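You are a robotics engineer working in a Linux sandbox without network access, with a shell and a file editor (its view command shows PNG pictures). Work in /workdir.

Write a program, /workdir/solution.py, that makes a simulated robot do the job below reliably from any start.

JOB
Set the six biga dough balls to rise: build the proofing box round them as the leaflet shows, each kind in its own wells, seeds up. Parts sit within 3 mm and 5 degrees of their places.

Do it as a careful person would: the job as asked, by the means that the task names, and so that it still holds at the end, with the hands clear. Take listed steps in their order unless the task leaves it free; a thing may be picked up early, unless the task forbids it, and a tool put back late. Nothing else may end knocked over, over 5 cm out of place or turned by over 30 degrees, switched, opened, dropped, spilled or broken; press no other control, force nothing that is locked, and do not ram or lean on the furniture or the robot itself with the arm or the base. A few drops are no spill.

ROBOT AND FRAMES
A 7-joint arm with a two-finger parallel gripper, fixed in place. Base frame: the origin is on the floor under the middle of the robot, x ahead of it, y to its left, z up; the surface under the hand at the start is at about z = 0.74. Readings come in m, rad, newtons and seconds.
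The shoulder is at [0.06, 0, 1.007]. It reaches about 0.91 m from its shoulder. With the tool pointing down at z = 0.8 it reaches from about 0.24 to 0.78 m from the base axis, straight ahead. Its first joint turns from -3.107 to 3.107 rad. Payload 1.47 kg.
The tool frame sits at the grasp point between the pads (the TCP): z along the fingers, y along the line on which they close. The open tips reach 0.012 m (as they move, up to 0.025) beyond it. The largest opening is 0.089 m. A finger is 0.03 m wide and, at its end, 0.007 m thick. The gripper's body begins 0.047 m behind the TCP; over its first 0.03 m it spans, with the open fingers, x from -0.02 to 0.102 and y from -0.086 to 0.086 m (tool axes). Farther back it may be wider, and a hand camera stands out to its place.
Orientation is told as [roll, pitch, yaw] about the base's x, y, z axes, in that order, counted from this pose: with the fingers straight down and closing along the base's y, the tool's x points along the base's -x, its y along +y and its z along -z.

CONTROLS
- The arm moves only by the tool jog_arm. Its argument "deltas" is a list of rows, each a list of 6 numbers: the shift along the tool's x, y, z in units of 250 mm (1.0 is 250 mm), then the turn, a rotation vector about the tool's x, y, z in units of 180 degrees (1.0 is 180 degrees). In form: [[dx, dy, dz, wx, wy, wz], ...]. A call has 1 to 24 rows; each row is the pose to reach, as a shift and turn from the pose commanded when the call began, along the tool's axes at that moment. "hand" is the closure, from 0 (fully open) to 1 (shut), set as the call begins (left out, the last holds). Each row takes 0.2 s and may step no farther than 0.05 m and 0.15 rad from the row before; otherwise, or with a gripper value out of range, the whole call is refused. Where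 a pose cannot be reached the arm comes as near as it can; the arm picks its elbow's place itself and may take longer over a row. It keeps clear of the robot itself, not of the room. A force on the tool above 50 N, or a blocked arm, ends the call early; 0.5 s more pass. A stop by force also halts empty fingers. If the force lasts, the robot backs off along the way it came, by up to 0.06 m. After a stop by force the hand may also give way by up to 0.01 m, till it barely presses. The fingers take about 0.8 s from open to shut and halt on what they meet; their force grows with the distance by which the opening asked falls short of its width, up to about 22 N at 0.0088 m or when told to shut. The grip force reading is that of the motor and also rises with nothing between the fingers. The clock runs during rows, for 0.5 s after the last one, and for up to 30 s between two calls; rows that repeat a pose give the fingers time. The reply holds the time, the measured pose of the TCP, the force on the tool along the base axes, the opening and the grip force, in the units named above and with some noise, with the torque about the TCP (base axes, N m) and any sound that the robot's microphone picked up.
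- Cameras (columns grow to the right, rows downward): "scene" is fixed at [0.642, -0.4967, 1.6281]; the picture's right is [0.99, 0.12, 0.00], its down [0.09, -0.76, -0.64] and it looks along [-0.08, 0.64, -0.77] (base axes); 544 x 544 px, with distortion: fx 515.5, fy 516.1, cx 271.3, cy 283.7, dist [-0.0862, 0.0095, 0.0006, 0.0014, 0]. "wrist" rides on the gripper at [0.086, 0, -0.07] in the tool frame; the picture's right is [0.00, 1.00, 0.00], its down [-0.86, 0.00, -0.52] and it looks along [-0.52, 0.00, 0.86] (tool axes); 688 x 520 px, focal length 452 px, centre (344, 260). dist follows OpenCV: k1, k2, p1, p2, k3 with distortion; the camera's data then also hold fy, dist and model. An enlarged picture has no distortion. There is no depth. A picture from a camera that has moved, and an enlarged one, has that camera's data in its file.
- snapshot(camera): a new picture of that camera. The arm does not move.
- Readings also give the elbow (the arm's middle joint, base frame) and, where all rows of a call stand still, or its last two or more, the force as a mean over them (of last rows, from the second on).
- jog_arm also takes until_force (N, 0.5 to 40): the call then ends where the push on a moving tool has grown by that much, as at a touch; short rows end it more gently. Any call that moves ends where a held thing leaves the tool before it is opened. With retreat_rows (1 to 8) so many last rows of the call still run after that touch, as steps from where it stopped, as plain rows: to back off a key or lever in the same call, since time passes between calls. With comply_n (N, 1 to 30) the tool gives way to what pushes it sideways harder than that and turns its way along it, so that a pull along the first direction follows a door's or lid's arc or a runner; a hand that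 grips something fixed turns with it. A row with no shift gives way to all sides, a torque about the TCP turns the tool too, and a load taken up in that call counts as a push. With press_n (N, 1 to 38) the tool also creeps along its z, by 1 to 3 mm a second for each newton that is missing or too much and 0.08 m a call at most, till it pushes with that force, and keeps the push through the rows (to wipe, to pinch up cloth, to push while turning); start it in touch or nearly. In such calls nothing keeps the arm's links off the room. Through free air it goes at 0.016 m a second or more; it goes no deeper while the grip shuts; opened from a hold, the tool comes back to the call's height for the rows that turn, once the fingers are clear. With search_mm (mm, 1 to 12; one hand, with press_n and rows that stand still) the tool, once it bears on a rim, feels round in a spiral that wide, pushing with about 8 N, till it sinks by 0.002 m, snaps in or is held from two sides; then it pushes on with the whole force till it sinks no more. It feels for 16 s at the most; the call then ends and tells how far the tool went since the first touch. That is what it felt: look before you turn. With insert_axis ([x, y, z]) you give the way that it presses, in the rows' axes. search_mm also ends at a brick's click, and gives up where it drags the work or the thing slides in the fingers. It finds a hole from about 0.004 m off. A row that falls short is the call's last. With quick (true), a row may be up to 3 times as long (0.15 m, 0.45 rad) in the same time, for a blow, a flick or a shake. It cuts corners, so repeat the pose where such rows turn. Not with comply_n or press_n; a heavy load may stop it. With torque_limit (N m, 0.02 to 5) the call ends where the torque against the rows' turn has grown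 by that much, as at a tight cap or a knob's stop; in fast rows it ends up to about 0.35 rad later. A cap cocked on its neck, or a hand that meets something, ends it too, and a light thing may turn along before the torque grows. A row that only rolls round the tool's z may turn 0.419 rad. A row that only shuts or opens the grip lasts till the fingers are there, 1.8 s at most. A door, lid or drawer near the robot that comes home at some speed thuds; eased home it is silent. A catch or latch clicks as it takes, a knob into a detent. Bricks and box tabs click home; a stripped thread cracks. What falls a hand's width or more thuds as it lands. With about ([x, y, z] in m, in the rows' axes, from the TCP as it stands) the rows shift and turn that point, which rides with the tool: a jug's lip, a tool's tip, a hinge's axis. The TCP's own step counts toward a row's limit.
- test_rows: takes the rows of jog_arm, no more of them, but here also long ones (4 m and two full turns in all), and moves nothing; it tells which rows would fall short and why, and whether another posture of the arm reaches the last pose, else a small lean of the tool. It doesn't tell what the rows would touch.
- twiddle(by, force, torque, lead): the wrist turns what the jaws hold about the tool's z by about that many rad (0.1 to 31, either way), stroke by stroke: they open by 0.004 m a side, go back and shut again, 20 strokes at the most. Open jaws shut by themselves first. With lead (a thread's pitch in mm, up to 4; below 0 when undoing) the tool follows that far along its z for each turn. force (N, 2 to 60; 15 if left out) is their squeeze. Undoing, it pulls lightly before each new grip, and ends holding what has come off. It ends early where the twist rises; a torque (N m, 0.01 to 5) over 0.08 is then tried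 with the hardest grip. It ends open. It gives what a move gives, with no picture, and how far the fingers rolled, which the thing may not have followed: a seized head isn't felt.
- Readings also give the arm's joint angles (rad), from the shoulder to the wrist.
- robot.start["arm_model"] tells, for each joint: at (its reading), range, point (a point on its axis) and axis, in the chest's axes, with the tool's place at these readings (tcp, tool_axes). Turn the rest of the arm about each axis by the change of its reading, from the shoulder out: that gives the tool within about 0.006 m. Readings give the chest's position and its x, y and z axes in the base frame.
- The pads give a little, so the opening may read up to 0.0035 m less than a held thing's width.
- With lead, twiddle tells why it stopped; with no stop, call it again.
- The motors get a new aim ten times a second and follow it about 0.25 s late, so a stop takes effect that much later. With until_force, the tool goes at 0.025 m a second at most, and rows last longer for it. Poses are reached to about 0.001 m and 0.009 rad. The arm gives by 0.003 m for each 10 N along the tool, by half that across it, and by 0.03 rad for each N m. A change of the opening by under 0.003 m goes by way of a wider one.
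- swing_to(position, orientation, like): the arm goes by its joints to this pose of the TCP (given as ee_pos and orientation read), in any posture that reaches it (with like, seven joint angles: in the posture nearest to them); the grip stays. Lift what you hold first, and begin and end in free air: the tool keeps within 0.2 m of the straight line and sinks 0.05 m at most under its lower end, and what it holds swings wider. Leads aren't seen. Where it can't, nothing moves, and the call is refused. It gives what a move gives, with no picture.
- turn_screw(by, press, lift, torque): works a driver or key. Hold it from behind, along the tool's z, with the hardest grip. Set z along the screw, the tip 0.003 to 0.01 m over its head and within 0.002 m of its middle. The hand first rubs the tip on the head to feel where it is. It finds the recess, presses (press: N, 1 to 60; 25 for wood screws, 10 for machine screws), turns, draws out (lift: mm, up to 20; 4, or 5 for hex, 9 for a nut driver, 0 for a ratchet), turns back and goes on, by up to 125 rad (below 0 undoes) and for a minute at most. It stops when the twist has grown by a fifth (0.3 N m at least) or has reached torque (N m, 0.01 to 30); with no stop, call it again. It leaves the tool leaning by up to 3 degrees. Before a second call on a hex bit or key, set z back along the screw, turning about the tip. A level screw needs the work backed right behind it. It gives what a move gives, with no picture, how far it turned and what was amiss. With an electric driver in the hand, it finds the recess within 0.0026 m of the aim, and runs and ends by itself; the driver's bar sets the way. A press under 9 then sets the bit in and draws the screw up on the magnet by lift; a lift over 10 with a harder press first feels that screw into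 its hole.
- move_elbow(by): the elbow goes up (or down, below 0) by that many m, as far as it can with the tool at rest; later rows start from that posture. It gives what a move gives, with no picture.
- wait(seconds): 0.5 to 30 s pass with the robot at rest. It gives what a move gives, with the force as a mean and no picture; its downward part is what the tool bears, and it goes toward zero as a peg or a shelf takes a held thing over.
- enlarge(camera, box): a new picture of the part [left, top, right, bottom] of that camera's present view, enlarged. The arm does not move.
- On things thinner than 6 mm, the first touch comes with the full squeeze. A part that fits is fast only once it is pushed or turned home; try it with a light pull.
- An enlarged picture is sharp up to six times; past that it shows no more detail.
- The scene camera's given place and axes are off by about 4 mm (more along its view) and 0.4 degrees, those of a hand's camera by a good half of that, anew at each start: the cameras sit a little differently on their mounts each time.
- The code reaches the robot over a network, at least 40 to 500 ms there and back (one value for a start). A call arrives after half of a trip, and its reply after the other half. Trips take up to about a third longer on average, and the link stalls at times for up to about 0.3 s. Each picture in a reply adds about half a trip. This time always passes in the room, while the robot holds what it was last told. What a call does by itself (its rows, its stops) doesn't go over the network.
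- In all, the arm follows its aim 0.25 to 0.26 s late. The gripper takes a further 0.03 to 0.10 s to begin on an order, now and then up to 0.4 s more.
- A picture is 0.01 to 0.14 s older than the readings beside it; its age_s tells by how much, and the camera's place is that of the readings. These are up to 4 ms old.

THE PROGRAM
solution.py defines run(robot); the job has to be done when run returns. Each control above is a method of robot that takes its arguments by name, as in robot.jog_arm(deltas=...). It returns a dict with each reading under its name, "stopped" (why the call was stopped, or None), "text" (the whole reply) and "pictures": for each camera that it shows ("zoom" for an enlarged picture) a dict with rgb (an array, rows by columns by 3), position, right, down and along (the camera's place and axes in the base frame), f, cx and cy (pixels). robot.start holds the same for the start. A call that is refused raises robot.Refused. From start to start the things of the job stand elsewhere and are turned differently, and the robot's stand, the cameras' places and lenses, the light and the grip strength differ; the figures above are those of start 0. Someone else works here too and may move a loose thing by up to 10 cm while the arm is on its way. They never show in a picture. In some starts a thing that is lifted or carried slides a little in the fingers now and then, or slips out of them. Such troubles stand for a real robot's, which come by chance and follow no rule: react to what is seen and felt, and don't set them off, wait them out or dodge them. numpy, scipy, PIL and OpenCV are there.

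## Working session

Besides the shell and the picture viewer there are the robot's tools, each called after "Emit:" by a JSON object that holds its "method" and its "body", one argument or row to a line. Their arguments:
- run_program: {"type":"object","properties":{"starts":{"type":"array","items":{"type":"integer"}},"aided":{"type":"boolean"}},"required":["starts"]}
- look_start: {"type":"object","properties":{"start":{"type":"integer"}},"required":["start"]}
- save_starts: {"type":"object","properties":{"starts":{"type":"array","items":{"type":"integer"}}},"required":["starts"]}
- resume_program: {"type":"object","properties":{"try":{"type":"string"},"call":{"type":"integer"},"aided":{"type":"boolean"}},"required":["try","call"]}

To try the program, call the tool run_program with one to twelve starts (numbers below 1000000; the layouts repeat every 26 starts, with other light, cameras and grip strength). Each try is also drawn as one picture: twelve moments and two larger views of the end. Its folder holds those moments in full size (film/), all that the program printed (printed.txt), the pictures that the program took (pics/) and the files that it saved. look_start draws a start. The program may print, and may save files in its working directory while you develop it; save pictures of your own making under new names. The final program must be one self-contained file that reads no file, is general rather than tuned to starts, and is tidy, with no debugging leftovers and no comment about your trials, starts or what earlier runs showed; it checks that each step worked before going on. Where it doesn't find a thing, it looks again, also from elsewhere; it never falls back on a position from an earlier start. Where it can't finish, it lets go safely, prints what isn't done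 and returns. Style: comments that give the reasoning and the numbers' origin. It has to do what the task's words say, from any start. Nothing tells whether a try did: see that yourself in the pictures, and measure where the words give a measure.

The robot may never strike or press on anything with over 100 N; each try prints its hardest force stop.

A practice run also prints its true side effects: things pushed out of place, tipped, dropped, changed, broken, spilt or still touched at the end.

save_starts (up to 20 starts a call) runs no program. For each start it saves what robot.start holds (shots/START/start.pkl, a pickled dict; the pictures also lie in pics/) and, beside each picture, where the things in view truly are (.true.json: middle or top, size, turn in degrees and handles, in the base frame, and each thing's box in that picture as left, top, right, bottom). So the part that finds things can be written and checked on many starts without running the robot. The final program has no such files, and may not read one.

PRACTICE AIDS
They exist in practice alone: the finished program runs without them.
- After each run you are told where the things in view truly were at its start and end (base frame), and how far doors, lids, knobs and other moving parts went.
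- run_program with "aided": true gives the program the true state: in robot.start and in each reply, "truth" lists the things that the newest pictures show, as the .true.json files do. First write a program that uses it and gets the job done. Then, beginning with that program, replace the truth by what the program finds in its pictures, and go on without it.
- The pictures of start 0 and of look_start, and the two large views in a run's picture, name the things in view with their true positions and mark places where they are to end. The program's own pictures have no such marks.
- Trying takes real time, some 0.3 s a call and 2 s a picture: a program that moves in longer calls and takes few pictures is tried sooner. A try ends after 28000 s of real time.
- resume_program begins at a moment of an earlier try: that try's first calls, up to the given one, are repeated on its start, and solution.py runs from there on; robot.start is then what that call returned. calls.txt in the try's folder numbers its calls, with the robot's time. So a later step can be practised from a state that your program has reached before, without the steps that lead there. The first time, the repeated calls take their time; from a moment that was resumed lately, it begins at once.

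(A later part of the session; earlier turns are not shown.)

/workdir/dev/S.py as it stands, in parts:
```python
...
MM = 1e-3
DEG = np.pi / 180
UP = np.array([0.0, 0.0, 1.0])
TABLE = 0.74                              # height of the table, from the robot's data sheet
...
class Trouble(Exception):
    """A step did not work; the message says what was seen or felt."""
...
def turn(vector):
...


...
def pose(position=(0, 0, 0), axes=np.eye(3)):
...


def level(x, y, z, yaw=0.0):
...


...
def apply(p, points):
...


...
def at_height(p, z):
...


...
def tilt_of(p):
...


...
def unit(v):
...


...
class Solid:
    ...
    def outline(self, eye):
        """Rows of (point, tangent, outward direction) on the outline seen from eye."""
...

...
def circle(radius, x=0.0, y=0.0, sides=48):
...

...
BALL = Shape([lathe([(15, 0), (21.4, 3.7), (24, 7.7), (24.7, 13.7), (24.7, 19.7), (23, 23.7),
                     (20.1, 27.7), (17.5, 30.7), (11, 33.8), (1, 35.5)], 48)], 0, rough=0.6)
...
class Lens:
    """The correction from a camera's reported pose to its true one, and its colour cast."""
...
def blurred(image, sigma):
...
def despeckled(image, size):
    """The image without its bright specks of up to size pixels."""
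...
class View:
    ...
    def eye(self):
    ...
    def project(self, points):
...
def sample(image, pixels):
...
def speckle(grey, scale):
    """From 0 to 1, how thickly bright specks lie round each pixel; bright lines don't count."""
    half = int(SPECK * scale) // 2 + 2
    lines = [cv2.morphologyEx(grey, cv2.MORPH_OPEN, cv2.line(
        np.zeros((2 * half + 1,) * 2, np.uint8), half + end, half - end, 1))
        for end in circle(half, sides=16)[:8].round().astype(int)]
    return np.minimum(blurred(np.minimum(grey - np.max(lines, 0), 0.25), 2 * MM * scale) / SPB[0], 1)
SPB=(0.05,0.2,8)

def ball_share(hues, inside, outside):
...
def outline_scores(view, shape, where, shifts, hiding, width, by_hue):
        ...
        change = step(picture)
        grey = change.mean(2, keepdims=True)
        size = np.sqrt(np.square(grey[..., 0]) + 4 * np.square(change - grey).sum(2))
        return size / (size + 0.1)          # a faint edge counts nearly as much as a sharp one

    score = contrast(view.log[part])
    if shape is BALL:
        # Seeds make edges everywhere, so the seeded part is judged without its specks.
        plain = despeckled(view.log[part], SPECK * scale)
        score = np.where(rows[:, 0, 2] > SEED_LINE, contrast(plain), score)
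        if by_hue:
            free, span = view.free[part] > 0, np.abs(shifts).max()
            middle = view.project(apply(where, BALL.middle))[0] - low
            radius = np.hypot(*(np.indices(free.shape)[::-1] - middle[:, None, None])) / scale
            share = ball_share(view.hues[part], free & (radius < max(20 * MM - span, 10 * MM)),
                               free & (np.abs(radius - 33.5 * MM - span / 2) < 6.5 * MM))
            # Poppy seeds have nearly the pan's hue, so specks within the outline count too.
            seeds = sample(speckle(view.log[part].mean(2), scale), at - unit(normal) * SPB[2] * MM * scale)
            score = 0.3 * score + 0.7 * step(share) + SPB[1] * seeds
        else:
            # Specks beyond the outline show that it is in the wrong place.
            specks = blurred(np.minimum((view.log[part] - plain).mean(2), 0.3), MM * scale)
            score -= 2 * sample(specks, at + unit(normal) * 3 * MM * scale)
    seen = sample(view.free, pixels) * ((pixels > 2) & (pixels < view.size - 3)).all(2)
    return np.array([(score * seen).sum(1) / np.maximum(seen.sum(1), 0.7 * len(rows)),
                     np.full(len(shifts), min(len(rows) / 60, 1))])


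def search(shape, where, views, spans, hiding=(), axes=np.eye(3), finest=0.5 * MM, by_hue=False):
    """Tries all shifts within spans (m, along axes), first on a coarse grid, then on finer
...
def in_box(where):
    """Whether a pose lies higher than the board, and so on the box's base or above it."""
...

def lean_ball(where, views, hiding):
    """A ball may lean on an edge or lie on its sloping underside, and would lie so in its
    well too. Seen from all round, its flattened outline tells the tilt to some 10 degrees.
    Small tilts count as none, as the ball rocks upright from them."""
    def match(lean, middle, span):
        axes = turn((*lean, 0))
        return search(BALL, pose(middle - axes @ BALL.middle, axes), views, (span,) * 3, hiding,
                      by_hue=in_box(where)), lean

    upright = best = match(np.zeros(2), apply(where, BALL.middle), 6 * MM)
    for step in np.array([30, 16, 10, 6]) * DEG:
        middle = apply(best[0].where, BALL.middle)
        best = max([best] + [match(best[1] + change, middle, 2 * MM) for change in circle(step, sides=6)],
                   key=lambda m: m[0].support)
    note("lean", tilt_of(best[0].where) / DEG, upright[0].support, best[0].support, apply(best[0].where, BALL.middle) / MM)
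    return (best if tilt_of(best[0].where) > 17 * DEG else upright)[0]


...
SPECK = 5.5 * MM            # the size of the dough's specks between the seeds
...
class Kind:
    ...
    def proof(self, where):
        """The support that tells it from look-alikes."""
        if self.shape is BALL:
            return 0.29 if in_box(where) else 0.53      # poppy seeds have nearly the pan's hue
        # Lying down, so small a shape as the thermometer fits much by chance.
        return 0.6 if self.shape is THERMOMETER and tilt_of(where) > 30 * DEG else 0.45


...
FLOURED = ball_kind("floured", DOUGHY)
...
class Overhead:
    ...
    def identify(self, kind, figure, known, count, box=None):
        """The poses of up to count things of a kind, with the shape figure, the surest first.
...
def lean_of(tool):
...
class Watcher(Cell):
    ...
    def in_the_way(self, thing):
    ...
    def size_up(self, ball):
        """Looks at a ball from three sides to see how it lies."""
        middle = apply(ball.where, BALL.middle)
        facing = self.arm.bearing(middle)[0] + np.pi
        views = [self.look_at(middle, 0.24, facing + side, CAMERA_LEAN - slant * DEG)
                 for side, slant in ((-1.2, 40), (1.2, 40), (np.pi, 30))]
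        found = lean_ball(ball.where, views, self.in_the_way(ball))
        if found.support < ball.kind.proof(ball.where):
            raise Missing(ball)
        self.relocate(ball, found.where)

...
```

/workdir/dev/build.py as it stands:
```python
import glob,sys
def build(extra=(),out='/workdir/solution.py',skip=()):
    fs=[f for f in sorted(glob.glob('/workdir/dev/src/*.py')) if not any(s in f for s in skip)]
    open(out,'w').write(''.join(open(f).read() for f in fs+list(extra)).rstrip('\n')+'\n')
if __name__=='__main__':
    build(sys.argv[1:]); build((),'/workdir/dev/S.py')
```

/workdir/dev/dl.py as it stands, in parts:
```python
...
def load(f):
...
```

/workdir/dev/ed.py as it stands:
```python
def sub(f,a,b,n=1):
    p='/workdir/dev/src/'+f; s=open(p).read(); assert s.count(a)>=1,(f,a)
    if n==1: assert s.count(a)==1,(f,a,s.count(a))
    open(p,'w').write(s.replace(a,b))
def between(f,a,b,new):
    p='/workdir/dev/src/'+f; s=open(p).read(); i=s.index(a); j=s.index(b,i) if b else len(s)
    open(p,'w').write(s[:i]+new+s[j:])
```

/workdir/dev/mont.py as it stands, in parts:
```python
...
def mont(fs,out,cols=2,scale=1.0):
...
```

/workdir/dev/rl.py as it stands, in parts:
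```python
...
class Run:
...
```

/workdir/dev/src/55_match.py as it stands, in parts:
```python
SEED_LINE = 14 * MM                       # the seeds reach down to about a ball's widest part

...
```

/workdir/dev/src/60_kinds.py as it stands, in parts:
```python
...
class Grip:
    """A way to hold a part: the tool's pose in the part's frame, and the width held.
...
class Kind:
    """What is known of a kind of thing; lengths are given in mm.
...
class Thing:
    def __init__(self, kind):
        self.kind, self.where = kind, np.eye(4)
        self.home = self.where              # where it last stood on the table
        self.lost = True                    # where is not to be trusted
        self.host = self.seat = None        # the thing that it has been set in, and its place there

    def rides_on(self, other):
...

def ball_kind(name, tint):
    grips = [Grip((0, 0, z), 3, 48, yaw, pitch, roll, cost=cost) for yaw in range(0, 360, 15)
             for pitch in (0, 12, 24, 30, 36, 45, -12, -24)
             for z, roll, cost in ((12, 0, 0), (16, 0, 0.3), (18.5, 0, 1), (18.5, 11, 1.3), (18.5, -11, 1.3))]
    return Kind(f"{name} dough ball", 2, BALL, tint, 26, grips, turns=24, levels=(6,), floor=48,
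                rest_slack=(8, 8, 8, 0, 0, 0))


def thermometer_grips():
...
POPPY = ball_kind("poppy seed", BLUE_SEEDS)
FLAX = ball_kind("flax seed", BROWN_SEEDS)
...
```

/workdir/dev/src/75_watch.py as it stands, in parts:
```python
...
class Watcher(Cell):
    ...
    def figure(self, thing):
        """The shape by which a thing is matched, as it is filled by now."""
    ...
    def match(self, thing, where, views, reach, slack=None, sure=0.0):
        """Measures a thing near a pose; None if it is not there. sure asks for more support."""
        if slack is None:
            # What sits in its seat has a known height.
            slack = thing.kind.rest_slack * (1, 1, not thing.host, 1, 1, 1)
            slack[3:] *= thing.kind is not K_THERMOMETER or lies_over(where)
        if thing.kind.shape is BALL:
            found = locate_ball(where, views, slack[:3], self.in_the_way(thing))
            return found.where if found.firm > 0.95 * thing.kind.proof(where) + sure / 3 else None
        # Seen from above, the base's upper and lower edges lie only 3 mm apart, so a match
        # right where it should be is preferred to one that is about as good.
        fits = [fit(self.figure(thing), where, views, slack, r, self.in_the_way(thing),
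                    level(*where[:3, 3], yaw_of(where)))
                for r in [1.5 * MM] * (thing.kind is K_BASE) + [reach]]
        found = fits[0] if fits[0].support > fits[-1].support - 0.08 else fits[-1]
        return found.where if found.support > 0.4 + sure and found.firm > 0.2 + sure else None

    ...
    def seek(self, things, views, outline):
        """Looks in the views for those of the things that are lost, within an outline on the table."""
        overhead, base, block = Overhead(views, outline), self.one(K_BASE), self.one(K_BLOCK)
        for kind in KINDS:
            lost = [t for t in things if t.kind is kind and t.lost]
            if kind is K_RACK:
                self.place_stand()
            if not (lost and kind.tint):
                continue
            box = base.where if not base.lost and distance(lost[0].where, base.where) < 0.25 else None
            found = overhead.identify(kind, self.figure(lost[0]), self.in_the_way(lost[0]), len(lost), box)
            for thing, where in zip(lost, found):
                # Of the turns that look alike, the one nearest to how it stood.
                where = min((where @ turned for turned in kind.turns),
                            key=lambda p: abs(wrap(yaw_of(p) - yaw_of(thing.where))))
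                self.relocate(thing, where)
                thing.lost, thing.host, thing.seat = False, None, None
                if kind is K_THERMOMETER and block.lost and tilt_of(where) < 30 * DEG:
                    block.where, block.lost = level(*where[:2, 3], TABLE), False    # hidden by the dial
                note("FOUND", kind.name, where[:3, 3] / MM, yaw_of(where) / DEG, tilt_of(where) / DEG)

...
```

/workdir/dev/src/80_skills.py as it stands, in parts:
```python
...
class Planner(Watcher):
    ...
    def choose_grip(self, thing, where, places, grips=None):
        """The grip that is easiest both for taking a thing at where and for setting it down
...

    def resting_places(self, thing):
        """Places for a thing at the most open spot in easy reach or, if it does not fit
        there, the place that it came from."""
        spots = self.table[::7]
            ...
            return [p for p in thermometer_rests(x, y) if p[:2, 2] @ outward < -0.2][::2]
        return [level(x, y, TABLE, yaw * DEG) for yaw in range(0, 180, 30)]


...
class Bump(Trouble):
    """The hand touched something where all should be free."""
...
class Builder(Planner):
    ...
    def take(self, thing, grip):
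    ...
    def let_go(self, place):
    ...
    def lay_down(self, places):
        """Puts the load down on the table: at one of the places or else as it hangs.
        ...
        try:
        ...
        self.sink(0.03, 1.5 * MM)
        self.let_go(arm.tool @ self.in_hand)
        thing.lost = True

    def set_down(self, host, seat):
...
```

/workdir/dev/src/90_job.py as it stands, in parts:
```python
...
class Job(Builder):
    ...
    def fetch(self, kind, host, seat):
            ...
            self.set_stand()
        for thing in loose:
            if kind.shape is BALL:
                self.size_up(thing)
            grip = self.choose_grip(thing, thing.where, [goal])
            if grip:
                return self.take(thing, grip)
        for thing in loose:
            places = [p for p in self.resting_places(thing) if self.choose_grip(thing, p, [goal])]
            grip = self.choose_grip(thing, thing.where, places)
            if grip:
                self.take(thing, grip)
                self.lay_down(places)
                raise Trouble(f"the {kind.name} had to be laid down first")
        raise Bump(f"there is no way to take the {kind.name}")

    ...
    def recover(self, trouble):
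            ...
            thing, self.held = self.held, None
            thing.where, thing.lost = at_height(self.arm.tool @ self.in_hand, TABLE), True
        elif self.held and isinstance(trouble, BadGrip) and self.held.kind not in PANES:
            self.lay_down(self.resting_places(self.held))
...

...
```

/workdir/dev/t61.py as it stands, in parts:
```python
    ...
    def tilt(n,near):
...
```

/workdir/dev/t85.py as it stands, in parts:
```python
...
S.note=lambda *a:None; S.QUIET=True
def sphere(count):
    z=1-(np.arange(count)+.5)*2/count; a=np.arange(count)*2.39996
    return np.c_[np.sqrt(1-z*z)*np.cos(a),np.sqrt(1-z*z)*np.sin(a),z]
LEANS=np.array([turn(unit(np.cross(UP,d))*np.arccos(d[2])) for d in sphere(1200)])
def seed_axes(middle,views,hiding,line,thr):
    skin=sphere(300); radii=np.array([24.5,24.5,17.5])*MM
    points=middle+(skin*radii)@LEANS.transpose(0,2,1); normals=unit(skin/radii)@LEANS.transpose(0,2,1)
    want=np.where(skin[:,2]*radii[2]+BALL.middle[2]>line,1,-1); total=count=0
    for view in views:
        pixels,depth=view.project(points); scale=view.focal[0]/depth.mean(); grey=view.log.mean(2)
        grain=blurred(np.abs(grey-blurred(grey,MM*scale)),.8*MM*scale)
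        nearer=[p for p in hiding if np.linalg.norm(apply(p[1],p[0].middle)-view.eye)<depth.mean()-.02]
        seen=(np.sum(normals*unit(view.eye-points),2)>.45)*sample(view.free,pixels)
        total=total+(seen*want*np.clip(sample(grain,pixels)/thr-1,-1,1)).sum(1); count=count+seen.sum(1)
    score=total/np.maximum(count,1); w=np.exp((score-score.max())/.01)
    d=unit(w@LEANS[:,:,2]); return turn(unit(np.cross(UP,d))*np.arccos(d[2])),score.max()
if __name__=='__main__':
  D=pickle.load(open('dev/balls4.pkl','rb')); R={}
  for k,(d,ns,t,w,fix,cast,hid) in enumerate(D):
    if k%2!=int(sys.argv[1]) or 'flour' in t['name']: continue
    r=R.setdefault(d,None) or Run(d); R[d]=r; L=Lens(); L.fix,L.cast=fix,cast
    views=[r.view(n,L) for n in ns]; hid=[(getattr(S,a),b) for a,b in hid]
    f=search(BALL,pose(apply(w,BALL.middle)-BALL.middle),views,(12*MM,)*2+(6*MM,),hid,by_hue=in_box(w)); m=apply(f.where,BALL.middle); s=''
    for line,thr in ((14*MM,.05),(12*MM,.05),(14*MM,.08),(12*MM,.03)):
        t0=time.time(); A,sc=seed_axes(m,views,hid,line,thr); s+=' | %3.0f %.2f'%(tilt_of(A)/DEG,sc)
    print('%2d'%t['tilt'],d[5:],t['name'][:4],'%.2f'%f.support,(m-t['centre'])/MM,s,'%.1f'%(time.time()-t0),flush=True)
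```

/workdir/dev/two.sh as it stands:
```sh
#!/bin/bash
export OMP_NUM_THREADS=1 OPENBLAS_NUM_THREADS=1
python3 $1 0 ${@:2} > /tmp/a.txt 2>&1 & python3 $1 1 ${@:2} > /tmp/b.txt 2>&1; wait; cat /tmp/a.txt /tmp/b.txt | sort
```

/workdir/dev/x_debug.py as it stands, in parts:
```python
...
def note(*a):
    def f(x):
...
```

```bash
cd /workdir; cat > /tmp/e1.py <<'EOF'
from ed import *
sub('55_match.py','''    return np.minimum(blurred(np.minimum(grey - np.max(lines, 0), 0.25), 2 * MM * scale) / SPB[0], 1)
SPB=(0.05,0.2,8)
''','''    return np.minimum(blurred(np.minimum(grey - np.max(lines, 0), 0.25), 2 * MM * scale) / 0.04, 1)

''')
sub('55_match.py','''            seeds = sample(speckle(view.log[part].mean(2), scale), at - unit(normal) * SPB[2] * MM * scale)
            score = 0.3 * score + 0.7 * step(share) + SPB[1] * seeds
''','''            seeds = speckle(view.log[part].mean(2), scale)
            score = 0.3 * score + 0.7 * step(share) + 0.25 * sample(seeds, at - 5 * pace)
''')
sub('55_match.py','''        plain = despeckled(view.log[part], SPECK * scale)
''','''        plain, pace = despeckled(view.log[part], SPECK * scale), unit(normal) * MM * scale
''')
sub('55_match.py','at + unit(normal) * 3 * MM * scale','at + 3 * pace')
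sub('60_kinds.py','''return 0.29 if in_box(where) else 0.53      # poppy seeds have nearly the pan's hue''','''return 0.45 if in_box(where) else 0.53''')
between('55_match.py','def lean_ball(',None,'''def sphere(count):
    """Directions spread evenly all round, along a spiral."""
    z, angle = 1 - (2 * np.arange(count) + 1) / count, np.arange(count) * np.pi * (3 - np.sqrt(5))
    return np.c_[np.sqrt(1 - z * z) * np.cos(angle), np.sqrt(1 - z * z) * np.sin(angle), z]


def lean_towards(top):
    """The smallest turn that makes the z axis point along top."""
    return turn(unit(np.cross(UP, top)) * np.arccos(top[2]))


def seeded_side(middle, views):
    """The way in which a ball's top points: where it is grainy, and smooth on the far side."""
    tops, skin, radii = sphere(1200), sphere(300), BALL.box[1] - BALL.middle
    axes = np.array([lean_towards(top).T for top in tops])
    points, normals = middle + (skin * radii) @ axes, unit(skin / radii) @ axes
    seeded, total, count = np.sign(skin[:, 2] * radii[2] + BALL.middle[2] - SEEDL[0]), 0, 0
    for view in views:
        pixels, depth = view.project(points)
        pace, grey = MM * view.focal[0] / depth.mean(), view.log.mean(2)
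        grain = sample(blurred(np.abs(grey - blurred(grey, pace)), 0.8 * pace), pixels)
        seen = (np.sum(normals * unit(view.eye - points), 2) > 0.45) * sample(view.free, pixels)
        total += (seen * seeded * np.clip(grain / 0.05 - 1, -1, 1)).sum(1)
        count += seen.sum(1)
    # Where the line between the two is out of sight, the ball most likely lies flat.
    score = total / np.maximum(count, 1) + SEEDL[1] * np.abs(tops[:, 2])
    return unit(np.exp((score - score.max()) / 0.01) @ tops)
SEEDL=[16*MM,0.05]

def lean_ball(where, views, hiding, seeded):
    """A ball may lean on an edge or lie on its sloping underside, and would lie so in its
    well too. Its seeds tell the tilt or else, to some 10 degrees, its flattened outline.
    Small tilts count as none, as the ball rocks upright from them."""
    def match(axes, near, span):
        middle = apply(near, BALL.middle)
        return search(BALL, pose(middle - axes @ BALL.middle, axes), views, (span,) * 3, hiding,
                      by_hue=in_box(where))

    upright = best = match(np.eye(3), where, 14 * MM)
    if seeded:
        for span in (6 * MM, 2 * MM):
            best = match(lean_towards(seeded_side(apply(best.where, BALL.middle), views)), best.where, span)
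    else:
        for step in np.array([30, 16, 10, 6]) * DEG:
            best = max([best] + [match(turn((*change, 0)) @ best.where[:3, :3], best.where, 2 * MM)
                                 for change in circle(step, sides=6)], key=lambda f: f.support)
    note("lean", tilt_of(best.where) / DEG, upright.support, best.support, apply(best.where, BALL.middle) / MM)
    return best if tilt_of(best.where) > 17 * DEG else upright
''')
sub('75_watch.py','lean_ball(ball.where, views, self.in_the_way(ball))','lean_ball(ball.where, views, self.in_the_way(ball), ball.kind is not FLOURED)')
EOF
cd dev; PYTHONPATH=. python3 /tmp/e1.py; cd ..; python3 dev/build.py dev/x_debug.py dev/x_run.py
cat > dev/t89.py <<'EOF'
from rl import *
import S,sys,time
N=[]
S.note=lambda *a:N.append(a); S.QUIET=True
D=pickle.load(open('dev/balls4.pkl','rb')); R={}
for k,(d,ns,t,w,fix,cast,hid) in enumerate(D):
    if k%2!=int(sys.argv[1]) or 'flour' in t['name']: continue
    r=R.setdefault(d,None) or Run(d); R[d]=r; L=Lens(); L.fix,L.cast=fix,cast
    views=[r.view(n,L) for n in ns]; hid=[(getattr(S,a),b) for a,b in hid]; s=''
    for S.SEEDL in ([14*MM,.05],[16*MM,.05],[16*MM,.12]):
        t0=time.time(); f=lean_ball(w,views,hid,True); s+=' | %3.0f %.2f %.2f'%N[-1][1:4]
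    print('%3d'%t['tilt'],d[5:],t['name'][:4],s,(apply(f.where,BALL.middle)-t['centre'])/MM,'%.1f'%(time.time()-t0),flush=True)
EOF
bash dev/two.sh dev/t89.py
```

```text
  0 031_start100 popp  |   2 0.79 0.78 |   4 0.79 0.78 |   4 0.79 0.78 [-1.   -0.5   0.75] 2.5
  0 031_start101 popp  |   3 0.81 0.81 |   5 0.81 0.80 |   5 0.81 0.80 [ 0.    0.5  -0.25] 2.4
  0 031_start103 popp  |   3 0.74 0.73 |   3 0.74 0.73 |   3 0.74 0.73 [ 0.5  -0.5  -0.25] 2.7
  0 031_start79 popp  |   2 0.75 0.74 |   4 0.75 0.75 |   5 0.75 0.75 [-0.5   0.5   0.75] 2.5
  0 031_start81 popp  |   1 0.80 0.80 |   5 0.80 0.80 |   4 0.80 0.80 [ 0.5  -0.5   0.25] 2.5
  0 031_start91 popp  |   1 0.77 0.77 |   5 0.77 0.77 |   4 0.77 0.77 [-1.   -0.5   0.25] 2.4
  0 031_start96 popp  |   2 0.75 0.75 |   4 0.75 0.74 |   3 0.75 0.74 [-1.    0.5  -0.25] 2.5
  0 031_start99 popp  |   3 0.77 0.77 |   6 0.77 0.76 |   4 0.77 0.76 [-1.   -0.    0.25] 2.5
  0 032_start105 flax  |   2 0.81 0.81 |   3 0.81 0.80 |   2 0.81 0.81 [ 1.   -0.    0.25] 2.2
  0 032_start105 flax  |   2 0.87 0.87 |   2 0.87 0.87 |   2 0.87 0.87 [ 0.5  -0.   -0.25] 1.9
  0 032_start105 popp  |   2 0.63 0.64 |   5 0.63 0.64 |   6 0.63 0.64 [0.77 0.46 0.64] 3.3
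  0 032_start105 popp  |   3 0.81 0.81 |   5 0.81 0.81 |   4 0.81 0.81 [ 0.   -0.    0.25] 2.3
  0 032_start105 popp  |   4 0.76 0.76 |   6 0.76 0.75 |   6 0.76 0.76 [ 0.5  -0.    0.25] 2.0
  0 032_start105 popp  |   4 0.81 0.81 |   6 0.81 0.81 |   4 0.81 0.81 [ 0.5  -0.    0.25] 2.4
  0 032_start124 flax  |   3 0.86 0.86 |   4 0.86 0.86 |   3 0.86 0.86 [1.   0.5  0.75] 2.2
  0 032_start124 popp  |   5 0.77 0.76 |   4 0.77 0.77 |   3 0.77 0.77 [ 0.5  -0.    0.25] 2.4
  0 032_start124 popp  |  11 0.82 0.81 |  17 0.82 0.79 |   7 0.82 0.82 [-0.   -0.5   0.75] 2.2
  0 032_start126 flax  |   2 0.83 0.83 |   3 0.83 0.83 |   2 0.83 0.83 [ 1.   -0.    0.25] 2.5
  0 032_start126 popp  |   1 0.79 0.79 |   3 0.79 0.79 |   3 0.79 0.79 [ 0.5  -0.    0.25] 2.4
  0 032_start126 popp  |   2 0.79 0.78 |   5 0.79 0.78 |   5 0.79 0.78 [ 1.    0.5  -0.25] 2.4
  0 032_start75 flax  |   1 0.84 0.84 |   6 0.84 0.84 |   5 0.84 0.84 [0.5  0.5  0.25] 2.6
  0 032_start75 popp  |   1 0.74 0.74 |   6 0.74 0.74 |   5 0.74 0.74 [ 0.5  -0.   -0.25] 2.5
  0 032_start75 popp  |   1 0.80 0.80 |   3 0.80 0.79 |   3 0.80 0.79 [ 0.5  -0.   -0.25] 2.4
  0 032_start76 flax  |   3 0.84 0.84 |   4 0.84 0.84 |   4 0.84 0.84 [-0.5   0.5   0.75] 2.3
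  0 032_start76 flax  |   4 0.85 0.84 |   4 0.85 0.84 |   3 0.85 0.84 [-0.5   1.    0.75] 2.5
  0 032_start76 popp  |   1 0.76 0.76 |   4 0.76 0.76 |   3 0.76 0.76 [-0.5   0.5   0.25] 2.5
  0 032_start76 popp  |   2 0.65 0.86 |   5 0.65 0.85 |   5 0.65 0.85 [ 0.   -1.    3.75] 2.6
  0 032_start76 popp  |   4 0.73 0.73 |   6 0.73 0.72 |   6 0.73 0.73 [-0.5   0.5   0.25] 2.5
  0 032_start77 flax  |   2 0.78 0.79 |   2 0.78 0.78 |   2 0.78 0.78 [0.   1.   0.25] 2.5
  0 032_start77 flax  |   3 0.84 0.84 |   2 0.84 0.84 |   2 0.84 0.84 [ 0.5   0.5  -0.25] 2.5
  0 032_start77 popp  |   2 0.76 0.76 |   3 0.76 0.76 |   3 0.76 0.76 [0.   0.5  0.25] 2.5
  0 032_start77 popp  |   2 0.81 0.81 |   2 0.81 0.81 |   2 0.81 0.81 [ 0.5   0.5  -0.25] 2.5
  0 032_start78 flax  |   3 0.80 0.80 |   3 0.80 0.80 |   3 0.80 0.80 [ 0.   -1.    0.25] 2.5
  0 032_start78 flax  |   5 0.79 0.79 |   5 0.79 0.79 |   5 0.79 0.79 [-0.5  -0.5   0.25] 2.6
  0 032_start78 flax  |   9 0.87 0.87 |  14 0.87 0.86 |  12 0.87 0.87 [ 0.5  -1.   -0.25] 2.2
  0 032_start78 popp  |   4 0.76 0.75 |   6 0.76 0.75 |   6 0.76 0.75 [-0.5  -0.5   0.25] 2.6
  0 032_start78 popp  |  14 0.82 0.80 |  17 0.82 0.79 |   9 0.82 0.81 [ 0.   -0.   -0.75] 2.5
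  0 032_start80 flax  |   3 0.85 0.85 |   6 0.85 0.85 |   5 0.85 0.85 [-0.5  -0.5  -0.75] 2.6
  0 032_start80 flax  |   4 0.79 0.79 |   7 0.79 0.79 |   6 0.79 0.79 [ 0.   -0.5  -0.25] 2.6
  0 032_start80 popp  |   2 0.75 0.75 |   5 0.75 0.75 |   4 0.75 0.75 [-0.5  -0.5  -0.25] 2.5
  0 032_start80 popp  |   2 0.77 0.76 |   5 0.77 0.77 |   5 0.77 0.77 [-0.5  -0.5  -0.25] 2.6
  0 032_start82 flax  |   3 0.76 0.76 |   5 0.76 0.75 |   5 0.76 0.75 [-0.5   0.5   0.25] 2.4
  0 032_start82 flax  |   5 0.86 0.86 |   9 0.86 0.85 |   8 0.86 0.85 [0.   0.5  0.25] 2.5
  0 032_start82 popp  |   3 0.77 0.77 |   5 0.77 0.77 |   5 0.77 0.77 [0.   1.   0.25] 2.6
  0 032_start82 popp  |   5 0.80 0.80 |   1 0.80 0.80 |   1 0.80 0.80 [ 0.   -0.    0.25] 2.1
  0 032_start83 popp  |   1 0.75 0.75 |   4 0.75 0.76 |   4 0.75 0.75 [-1.   -1.    0.75] 2.3
  0 032_start83 popp  |   3 0.78 0.77 |   5 0.78 0.78 |   4 0.78 0.78 [-0.5  -1.    0.75] 2.5
 20 031_start101 flax  |  19 0.76 0.81 |  16 0.76 0.80 |  16 0.76 0.80 [1.   2.   0.25] 2.5
 20 032_start75 flax  |  21 0.75 0.79 |  17 0.75 0.78 |  16 0.75 0.78 [1.5  1.   0.25] 2.5
 25 031_start81 popp  |  24 0.71 0.76 |  18 0.71 0.76 |  18 0.71 0.76 [ 0.5  -0.5   0.25] 2.6
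 26 031_start91 popp  |  25 0.70 0.77 |  23 0.70 0.76 |  22 0.70 0.76 [-1.5  -0.5   0.75] 2.6
 29 031_start99 flax  |  29 0.75 0.81 |  23 0.75 0.81 |  23 0.75 0.81 [0.   0.5  1.25] 2.6
 37 031_start81 flax  |  37 0.75 0.81 |  34 0.75 0.81 |  34 0.75 0.81 [ 0.5  -0.5   0.25] 2.4
 38 032_start124 flax  |  40 0.73 0.81 |  34 0.73 0.80 |  34 0.73 0.80 [ 1.5  -0.    0.25] 2.4
 47 031_start100 flax  |  51 0.67 0.79 |  46 0.67 0.79 |  46 0.67 0.79 [-0.5  -0.    0.25] 2.4
 47 032_start126 flax  |  49 0.76 0.81 |  45 0.76 0.81 |  44 0.76 0.81 [1.   0.5  0.25] 2.4
 47 032_start126 flax  |  50 0.71 0.78 |  45 0.71 0.79 |  45 0.71 0.78 [ 1.5   1.   -0.25] 2.3
```

```bash
cd /workdir; cat > /tmp/e1.py <<'EOF'
from ed import *
sub('55_match.py','SEEDL[0]','SEED_LINE')
sub('55_match.py','SEEDL[1]','0.08')
sub('55_match.py','SEEDL=[16*MM,0.05]\n','\n')
sub('55_match.py','    upright = best = match','    best = match')
sub('55_match.py','upright.support, ','')
sub('55_match.py','    return best if tilt_of(best.where) > 17 * DEG else upright','    return best if tilt_of(best.where) > 16 * DEG else match(np.eye(3), best.where, 2 * MM)')
EOF
cd dev; PYTHONPATH=. python3 /tmp/e1.py; cd ..; python3 dev/build.py dev/x_debug.py dev/x_run.py
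cat > dev/t90.py <<'EOF'
from rl import *
r=Run('032_start83'); ims=[]
for e in r.V:
    if e[1]<250 or not e[4]: continue
    v=r.view(e[1])
    for t in e[4]:
        if 'ball' in t['name'] and (t.get('tilt',0)>100 or 'flour' in t['name']):
            p,z=v.project(np.array(t['centre']))
            if z<0.42 and 60<p[0]<620 and 60<p[1]<460:
                x,y=p.astype(int); h=int(.04*452/z); 
                if min(x,y)<h: continue
                ims.append((t.get('tilt',0)>100,cv2.resize(v.raw[y-h:y+h,x-h:x+h],(160,160),interpolation=cv2.INTER_CUBIC)))
a=[i for f,i in ims if f][:12]; b=[i for f,i in ims if not f][:6]
D=pickle.load(open('dev/balls4.pkl','rb'))
for d,ns,t,w,fix,cast,hid in D:
    if 'flour' in t['name'] and ('83' in d or t['tilt']>20) and len(b)<24:
        r=Run(d)
        for n in ns:
            v=r.view(n); p,z=v.project(np.array(t['centre'])); x,y=p.astype(int); h=int(.04*452/z); b.append(cv2.resize(v.raw[y-h:y+h,x-h:x+h],(160,160),interpolation=cv2.INTER_CUBIC))
print(len(a),len(b)); mont(a+b,'v/a.png',9,1)
EOF
python3 dev/t90.py
```

```text
8 24
```

View /workdir/v/a.png

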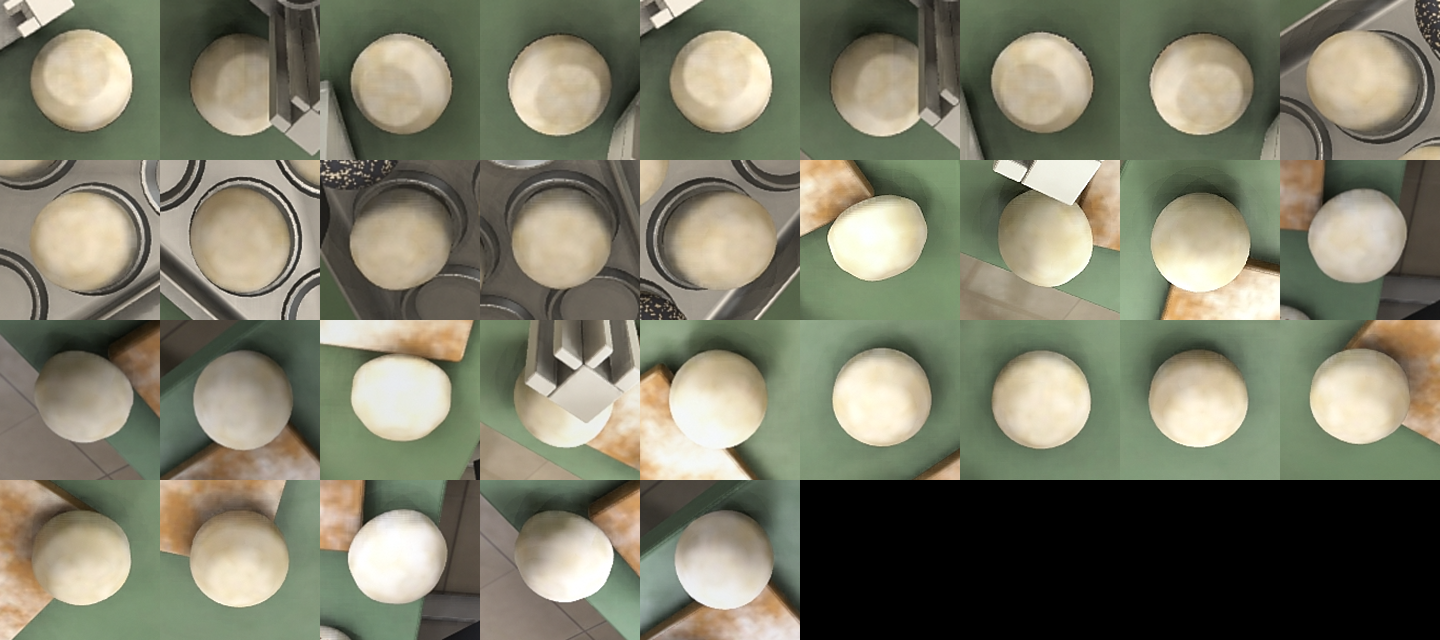

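```bash
cd /workdir; cat dev/src/30_shapes.py; cat dev/src/10_geom.py | sed -n 1,87p
```

```text
# --------------------------------------------------------------------------------------
# Shapes
# --------------------------------------------------------------------------------------

def along(a, b, spacing):
    """Evenly spaced points between a and b, half a space in from the ends."""
    count = max(int(round(np.linalg.norm(b - a) / spacing)), 1)
    return a + ((np.arange(count) + 0.5) / count)[:, None] * (b - a)


class Solid:
    """A convex body, with points along its edges from which its outline is chosen."""

    def __init__(self, corners):
        self.corners = np.asarray(corners, float)
        hull = ConvexHull(self.corners)
        self.faces = self.corners[hull.simplices]
        self.planes = np.unique(hull.equations.round(7), axis=0)
        self.middle = self.corners.mean(0)
        self.radius = np.linalg.norm(self.corners - self.middle, axis=1).max()
        rows = []
        for face, neighbours in enumerate(hull.neighbors):
            for k, other in enumerate(neighbours):
                n1, n2 = hull.equations[[face, other], :3]
                if other > face and n1 @ n2 < 0.99999:
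                    a, b = np.delete(self.faces[face], k, axis=0)
                    rows += [(p, unit(b - a), n1, n2) for p in along(a, b, 1.5 * MM)]
        self.edges = np.array(rows)

    def outline(self, eye):
        """Rows of (point, tangent, outward direction) on the outline seen from eye."""
        point, tangent, n1, n2 = self.edges.transpose(1, 0, 2)
        sight = eye - point
        rim = (np.sum(n1 * sight, 1) > 0) != (np.sum(n2 * sight, 1) > 0)
        return np.stack([point, tangent, n1 + n2], 1)[rim]

    def entry(self, eye, points):
        """Where the rays from eye to the points enter: 1 at the point, inf for a miss."""
        rays, result = points - eye, np.full(len(points), np.inf)
        near = np.linalg.norm(np.cross(unit(rays), self.middle - eye), axis=1) < self.radius
        height = self.planes[:, :3] @ eye + self.planes[:, 3]
        rate = rays[near] @ self.planes[:, :3].T
        t = -height / np.where(np.abs(rate) < 1e-12, 1e-12, rate)
        enter = np.where(rate <= -1e-12, t, 0).max(1)
        leave = np.where(rate > -1e-12, t, np.inf).min(1)
        result[near] = np.where(enter < leave, enter, np.inf)
        return result

    def surface(self, spacing):
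        """Points all over the surface."""
        points = []
        for a, b, c in self.faces:
            n = int(max(np.linalg.norm([b - a, c - a, c - b], axis=1)) / spacing) + 1
            i, j = np.triu_indices(n + 1)
            points.append(a + np.outer(i / n, b - a) + np.outer(1 - j / n, c - a))
        points = np.vstack(points)
        return points[np.unique((points / spacing).round(), axis=0, return_index=True)[1]]


def block(x, y, z, bevel=0.0):
    """A box from three (low, high) pairs in mm."""
    corners = np.array(list(itertools.product(x, y, z)), float)
    inward = bevel * np.sign(corners.mean(0) - corners)
    return Solid(np.vstack([corners + inward * (1 - axis) for axis in np.eye(3)]) * MM)


def lathe(profile, sides=32, x=0.0, y=0.0):
    """A round body from (radius, height) pairs in mm."""
    return Solid(np.array([(*p, z) for r, z in profile for p in circle(r, x, y, sides)]) * MM)


def marked(corners, z, sign=1, closed=True):
    """Edge points of a level polygon (mm). With sign 1 the polygon's left side, its inside
    when it runs anticlockwise, is the brighter one."""
    corners = np.array([(x, y, z) for x, y in corners]) * MM
    ends = np.roll(corners, -1, 0) if closed else corners[1:]
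    return np.array([(p, unit(b - a), sign * np.cross(unit(b - a), UP))
                     for a, b in zip(corners, ends) for p in along(a, b, 1.5 * MM)])


def circle(radius, x=0.0, y=0.0, sides=48):
    angles = np.arange(sides) * 2 * np.pi / sides
    return np.c_[x + radius * np.cos(angles), y + radius * np.sin(angles)]


GREY, BLUE = (0.33, 0.33, 0.33), (-1, 0, 1)


def coloured(rows, colour):
    return np.concatenate([rows, np.broadcast_to(colour, (len(rows), 1, 3))], 1)


class Shape:
    """What a part looks like and how much room it takes.

    solids give its outline (with outlined, only so many of them); colour is the mix of R, G
    and B that is higher on the part than beside it (0: any change of colour is an edge). marks
    are further edges of that colour, shades those between bright and dark. rough tells how
    exact the edges are (mm); bulk takes up room but is not seen."""

    def __init__(self, solids, colour, marks=(), shades=(), outlined=None, bulk=(), rough=0.2,
                 spacing=3):
        self.solids, self.outlined = solids, solids[:outlined]
        self.colour, self.rough = colour, rough * MM
        self.marks = np.vstack([np.zeros((0, 4, 3))] + [coloured(rows, colour) for rows in marks]
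                               + [coloured(rows, GREY) for rows in shades])
        self.cloud = np.vstack([s.surface(spacing * MM) for s in [*solids, *bulk]])
        self.box = np.array([self.cloud.min(0), self.cloud.max(0)])
        self.corners = np.array(list(itertools.product(*self.box.T)))
        self.middle, self.radius = self.box.mean(0), np.linalg.norm(self.box[1] - self.box[0]) / 2

    def entry(self, eye, points):
        if not (unit(points - eye) @ (self.middle - eye) + 1e-9).clip(0).max(initial=0) ** 2 \
                > np.sum(np.square(self.middle - eye)) - self.radius ** 2:
            return np.full(len(points), np.inf)         # all rays pass far from the part
        return np.min([s.entry(eye, points) for s in self.solids], axis=0)

    def edges(self, eye):
        """Rows of (point, tangent, outward direction, colour) on the edges that can be seen
        from eye, all in the part's own frame."""
        rows = self.marks
        if self.outlined:
            outline = np.vstack([s.outline(eye) for s in self.outlined])
            point, tangent, outward = outline.transpose(1, 0, 2)
            side = unit(np.cross(tangent, point - eye))
            side *= np.sign(np.sum(side * outward, 1))[:, None]
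            # An outline counts only where the part does not go on beside it.
            alone = np.isinf(np.minimum(self.entry(eye, point + 0.3 * MM * side),
                                        self.entry(eye, point + 1.5 * MM * side)))
            rows = np.vstack([rows, coloured(np.stack([point, tangent, side], 1)[alone], self.colour)])
        reach = np.linalg.norm(rows[:, 0] - eye, axis=1)
        return rows[(1 - self.entry(eye, rows[:, 0])) * reach < 1.0 * MM]


def unhidden(rows, eye, parts):
    """The edge points that none of the parts, given as (shape, pose), hides from eye."""
    for shape, where in parts:
        if len(rows):
            back = inverse(where)
            rows = rows[shape.entry(apply(back, eye), apply(back, rows[:, 0])) > 0.995]
    return rows


class Filled:
    """A shape with what sits in it, as (shape, pose in its frame), to be matched as one.

    All these parts hide edges. The panes' top bars also add their own: they sit snugly, and
    of the filled base little else shows but its plate, whose two edges are easily confused."""

    def __init__(self, shape, riders):
        self.parts, self.rough = [(shape, np.eye(4)), *riders], shape.rough

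    def edges(self, eye):
        found = [unhidden(self.parts[0][0].edges(eye), eye, self.parts[1:])]
        covered = any(shape is LID for shape, _ in self.parts)
        for k, (shape, where) in enumerate(self.parts):
            if shape in (LONG_PANE, SHORT_PANE) and not covered:
                rows = shape.edges(apply(inverse(where), eye))
                rows = rows[rows[:, 0, 2] > (BAR_LEVEL - 0.1) * MM]
                rows[:, :3] = rows[:, :3] @ where[:3, :3].T
                rows[:, 0] += where[:3, 3]
                found.append(unhidden(rows, eye, self.parts[:k] + self.parts[k + 1:]))
        return np.vstack(found)


import itertools
from collections import namedtuple

import cv2
import numpy as np
from scipy.spatial import ConvexHull, KDTree
from scipy.spatial.transform import Rotation

MM = 1e-3
DEG = np.pi / 180
UP = np.array([0.0, 0.0, 1.0])
TABLE = 0.74                              # height of the table, from the robot's data sheet
FINGERS_DOWN = np.diag([-1.0, 1.0, -1.0])  # the tool's axes at orientation [0, 0, 0]


class Trouble(Exception):
    """A step did not work; the message says what was seen or felt."""


# --------------------------------------------------------------------------------------
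# Poses are 4 x 4 matrices
# --------------------------------------------------------------------------------------

def turn(vector):
    return cv2.Rodrigues(np.asarray(vector, float))[0]


def turn_vector(matrix):
    return Rotation.from_matrix(matrix[:3, :3]).as_rotvec()


def pose(position=(0, 0, 0), axes=np.eye(3)):
    result = np.eye(4)
    result[:3, :3], result[:3, 3] = axes, position
    return result


def level(x, y, z, yaw=0.0):
    return pose((x, y, z), turn(UP * yaw))


def inverse(p):
    return pose(-p[:3, :3].T @ p[:3, 3], p[:3, :3].T)


def apply(p, points):
    return np.asarray(points) @ p[:3, :3].T + p[:3, 3]


def shifted(p, by):
    return pose(p[:3, 3] + by, p[:3, :3])


def raised(p, by):
    return shifted(p, UP * by)


def at_height(p, z):
    return raised(p, z - p[2, 3])


def wrap(angle, period=2 * np.pi):
    return (angle + period / 2) % period - period / 2


def yaw_of(p):
    """Heading of a pose, taken from its y axis, which stays level when a tool is pitched."""
    return np.arctan2(-p[0, 1], p[1, 1])


def tilt_of(p):
    return np.arccos(np.clip(p[2, 2], -1, 1))


def distance(a, b):
    return np.linalg.norm(a[:3, 3] - b[:3, 3])


def tool_axes(yaw, pitch=0.0):
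    """Fingers down, camera looking towards yaw. Pitch raises the camera over the fingers."""
    return turn(UP * yaw) @ turn((0, pitch, 0)) @ FINGERS_DOWN


def unit(v):
    return v / np.maximum(np.linalg.norm(v, axis=-1, keepdims=True), 1e-12)
```

```bash
cd /workdir; cat > /tmp/e1.py <<'EOF'
from ed import *
sub('60_kinds.py','''        self.lost = True                    # where is not to be trusted
''','''        self.lost = True                    # where is not to be trusted
        self.tumbled = False                # it has left the hand elsewhere than in its seat
''')
between('60_kinds.py','def ball_kind(','    return Kind(f"{name} dough','''def ball_kind(name, tint):
    """Steep grips, through the ball's middle, serve to turn an overturned one up again."""
    holds = [(z, pitch, roll, cost) for pitch in (0, 12, 24, 30, 36, 45, -12, -24)
             for z, roll, cost in ((12, 0, 0), (16, 0, 0.3), (18.5, 0, 1), (18.5, 11, 1.3), (18.5, -11, 1.3))]
    holds += [(17.5, s * pitch, 0, 2) for pitch in range(45, 181, 10) for s in (1, -1)]
    grips = [Grip((0, 0, z), 3, 48, yaw, pitch, roll, cost=cost)
             for yaw in range(0, 360, 15) for z, pitch, roll, cost in holds]
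''')
sub('75_watch.py','''            found = overhead.identify(kind, self.figure(lost[0]), self.in_the_way(lost[0]), len(lost), box)
''','''            clues = self.figure(lost[0]), self.in_the_way(lost[0]), len(lost), box
            found = overhead.identify(kind, *clues)
            if not found and kind in (POPPY, FLAX) and any(t.tumbled for t in lost):
                found = overhead.identify(FLOURED, *clues)      # overturned, it shows plain dough
''')
sub('80_skills.py','''    def resting_places(self, thing):
        """Places for a thing at the most open spot in easy reach or, if it does not fit
        there, the place that it came from."""''','''    def resting_places(self, thing, tilt=0.0):
        """Places for a thing at the most open spot in easy reach or, if it does not fit
        there, the place that it came from. A ball may be laid down with a tilt."""''')
sub('80_skills.py','''        return [level(x, y, TABLE, yaw * DEG) for yaw in range(0, 180, 30)]
''','''        if thing.kind.shape is BALL:
            leaning = pose(axes=turn((0, tilt, 0)))
            leaning[:3, 3] = -apply(leaning, BALL.middle) * (1, 1, 0) - apply(leaning, BALL.cloud).min(0) * UP
            return [level(x, y, TABLE, yaw * DEG) @ leaning for yaw in range(0, 360, 30)]
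        return [level(x, y, TABLE, yaw * DEG) for yaw in range(0, 180, 30)]
''')
sub('80_skills.py','''        self.let_go(arm.tool @ self.in_hand)
        thing.lost = True
''','''        self.let_go(arm.tool @ self.in_hand)
        thing.lost = thing.tumbled = True
''')
between('90_job.py','''        for thing in loose:
            places = [p''','        raise Bump(f"there is no way to take','''        for thing in loose:
            if kind.shape is BALL:          # as nearly upright as one grip can turn it
                choices = [self.resting_places(thing, tilt * DEG) for tilt in (0, *range(25, 181, 15))]
            else:
                choices = [[p for p in self.resting_places(thing) if self.choose_grip(thing, p, [goal])]]
            for places in choices:
                grip = self.choose_grip(thing, thing.where, places)
                if grip:
                    note("lay", tilt_of(thing.where) / DEG, tilt_of(places[0]) / DEG, lean_of(thing.where @ grip.taking) / DEG)
                    self.take(thing, grip)
                    self.lay_down(places)
                    raise Trouble(f"the {kind.name} had to be laid down first")
''')
sub('90_job.py','''            thing.where, thing.lost = at_height(self.arm.tool @ self.in_hand, TABLE), True
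''','''            thing.where = at_height(self.arm.tool @ self.in_hand, TABLE)
            thing.lost = thing.tumbled = True
''')
EOF
cd dev; PYTHONPATH=. python3 /tmp/e1.py; cd ..; python3 dev/build.py dev/x_debug.py dev/x_run.py; cat dev/res.py; cat dev/t70.py | head -30; grep -n "=====\|TROUBLE" runs/032_start83/log.txt | head -30
```

```text
import sys,pickle,glob,numpy as np
sys.path.insert(0,'/workdir/dev')
from build import build
d=glob.glob('/workdir/runs/'+sys.argv[1]+'*')[0]; n=int(sys.argv[2]); last=int(sys.argv[3]) if len(sys.argv)>3 else 16
drv=sys.argv[4] if len(sys.argv)>4 else 'dev/x_run.py'
st=[e[1] for e in pickle.load(open(d+'/log.pkl','rb')) if e[0]=='state' and e[1]['n']==n][0]
model=pickle.load(open('/workdir/shots/0/start.pkl','rb'))['arm_model']
open('/tmp/x_state.py','w').write('STATE = pickle.loads(%r)\nMODEL = %r\nLAST = %d\n'%(pickle.dumps(st),model,last))
build(['dev/x_debug.py',drv,'/tmp/x_state.py']); build((),'/workdir/dev/S.py')
print(d,'call',st['call']-1,st['clock'])
from rl import *
import types,sys
def restore(c, st):
    a = c.arm; a.rest, a.rest_tool, a.pivots, a.axes, a.limits = st["model"]
    c.lens.fix, c.lens.cast, c.table = st['fix'], st['cast'], st['table'].astype(float); c.walls = st.get('walls', c.walls); c.drawn = st.get('drawn', 0); c.arm.aim = st['aim']; c.arm.asked_gap = st['asked']
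    for t, (k, w, h, si, lost) in zip(c.things, st['things']):
        t.home = w; t.where, t.host, t.seat, t.lost = w, c.things[h] if h >= 0 else None, STEPS[si[0]][2] if si else None, lost
def cell(d,k=0):
    r=Run(d); st=[e[1] for e in r.log if e[0]=='state'][k]
    s0=pickle.load(open(glob.glob('shots/*/start.pkl')[0],'rb'))
    c=Job(types.SimpleNamespace(start=s0)); restore(c,st); return r,c
if __name__=='__main__':
    r,c=cell('028_start68'); t=c.one(K_TILE); goal=c.one(K_BASE).where@STEPS[0][2]
    cloud=c.obstacles(t,t.where)
    for g in K_TILE.grips:
        tool=t.where@g.taking
        near={o.kind.name:round(c.room(tool,g.width+APPROACH_PLAY,o.cloud)/MM,1) for o in c.others(t)}
        print('%.1f'%g.cost,'lean %.0f'%(lean_of(tool)/DEG),c.reaches(tool),sorted(near.items(),key=lambda x:x[1])[:2],c.best_place(t,inverse(g.tool),g.width,[goal])[0])
    v=r.view(sorted(r.e)[1]); 
    n=min(sorted(r.e)[:12],key=lambda n:np.linalg.norm(r.view(n).project(t.where[:3,3])[0]-(344,230))); Image.fromarray(r.view(n).raw).save('v/a.png')
457:===== 0 terracotta warming tile after call 28
504:===== 1 wooden rail after call 54
518:TROUBLE a move ended early (stopped in row 7: the held thing left the tool; the commanded pose is now the measured one)
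591:===== 2 wooden rail after call 95
634:===== 3 roll pan after call 119
676:===== 4 floured dough ball after call 141
752:===== 5 floured dough ball after call 173
829:===== 6 poppy seed dough ball after call 206
904:===== 7 poppy seed dough ball after call 237
954:TROUBLE a move ended early (stopped in row 11: the held thing left the tool; the commanded pose is now the measured one)
1254:TROUBLE a poppy seed dough ball is nowhere to be seen
```

```bash
cd /workdir; sed -n 945,962p runs/032_start83/log.txt | cut -c1-220; python3 - <<'EOF'
import sys; sys.path.insert(0,'dev')
from rl import *
r=Run('032_start83')
st=[e[1] for e in r.log if e[0]=='state'][-1]
for k,t in enumerate(st['things']):
    if 'ball' in t[0]: print(k,t[0],t[1][:3,3],t[2],t[4])
EOF
cat > dev/t91.py <<'EOF'
from rl import *
import S
D=pickle.load(open('dev/wells.pkl','rb')); R={}; out=[]
for k,(d,n,name,place,off,fix,cast,hid) in enumerate(D):
    if 'flour' in name or np.linalg.norm(off)>.02: continue
    r=R.setdefault(d,None) or Run(d); R[d]=r; L=Lens(); L.fix,L.cast=fix,cast
    v=r.view(n,L); out.append(np.arccos(seeded_side(apply(place,BALL.middle)+np.r_[off,0],[v])[2])/DEG)
print(np.sort(out).round())
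EOF
python3 dev/t91.py
```

```text
  search BALL [246.,248.] d [-0.5,0.,2.] sup 0.78 0.80 at [510.,-12.,754.]
  search BALL [246.,248.] d [1.,0.,0.] sup 0.79 0.79 at [511.,-12.,752.]
#249 602.6 jog_arm 11 {'until_force': 4} [510.1,-11.5,788.4] F [-0.2,-0.2,0.2] [0.,-0.02,0.] gap 57.5/0N q3 0.04 
#250 603.9 jog_arm 1 {'hand': 0.527027027027027} [510.3,-11.5,788.7] F [-0.6,-0.3,0.7] [-0.01,-0.02,0.01] gap 46.3/11N q3 0.04 
#251 605.8 jog_arm 5  [510.4,-10.6,818.6] F [-0.6,0.,0.] [-0.04,0.01,0.] gap 46.3/12N q3 0.04 
#252 607.8 jog_arm 6  [511.5,-12.,909.5] F [0.3,-0.4,-1.2] [0.,0.03,-0.04] gap 46.3/12N q3 0.04 
#253 snapshot {'camera': 'wrist'}
  search BALL [253.] d [0.,0.,5.] sup 0.70 0.70 at [512.2,-12.5,873.8]
#254 612.7 jog_arm 18  [452.8,126.5,907.7] F [-0.4,2.2,-0.2] [-0.23,-0.1,0.04] gap 41.6/0N q3 0.18 stopped in row 11: the held thing left the tool; the commanded pose is heard: thud stopped in row 11: the held thing left
TROUBLE a move ended early (stopped in row 11: the held thing left the tool; the commanded pose is now the measured one)
#255 614.4 jog_arm 1 {'hand': 0.0} [453.6,124.3,908.7] F [-0.3,0.5,0.] [-0.01,-0.04,0.01] gap 88.5/0N q3 0.18 
#256 617.8 swing_to 0  [418.1,115.8,972.5] F [-0.8,-0.3,-0.2] [0.01,0.02,0.01] gap 88.5/0N q3 0.01 
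#257 snapshot {'camera': 'wrist'}
#258 621.1 swing_to 0  [452.5,164.9,971.8] F [0.1,0.3,-0.6] [0.03,-0.02,0.02] gap 88.5/0N q3 -0.03 
#259 snapshot {'camera': 'wrist'}
  search BALL [257.,259.] d [-17.,-17.,-9.] sup 0.14 0.13 at [583.,299.,737.]
  search BALL [257.,259.] d [-7.,-5.,0.] sup 0.15 0.17 at [576.,294.,740.]
  search BALL [259.] d [-11.,-14.,3.] sup 0.07 0.24 at [213.,210.,749.]
12 poppy seed dough ball [0.5  0.24 0.78] 1 False
13 poppy seed dough ball [ 0.51 -0.01  0.75] -1 False
14 flax seed dough ball [ 0.66 -0.2   0.74] -1 False
15 flax seed dough ball [ 0.64 -0.01  0.75] -1 False
16 floured dough ball [0.46 0.29 0.78] 1 False
17 floured dough ball [0.41 0.23 0.78] 1 False
[0. 0. 0. 0. 0. 0. 0. 1. 1. 1. 1. 1. 1. 1. 1. 1. 1. 1. 1. 1. 1. 1. 1. 1. 1. 1. 1. 1. 1. 1. 1. 1. 1. 2. 2. 2. 2. 2. 2. 2. 2. 2. 2. 2. 2. 2. 2. 2. 2. 2. 2. 2. 2. 2. 2. 2. 2. 2. 2. 2. 2. 3. 3. 3. 3. 3.
 3. 3. 3. 4. 4. 5. 5. 5. 5.]
```

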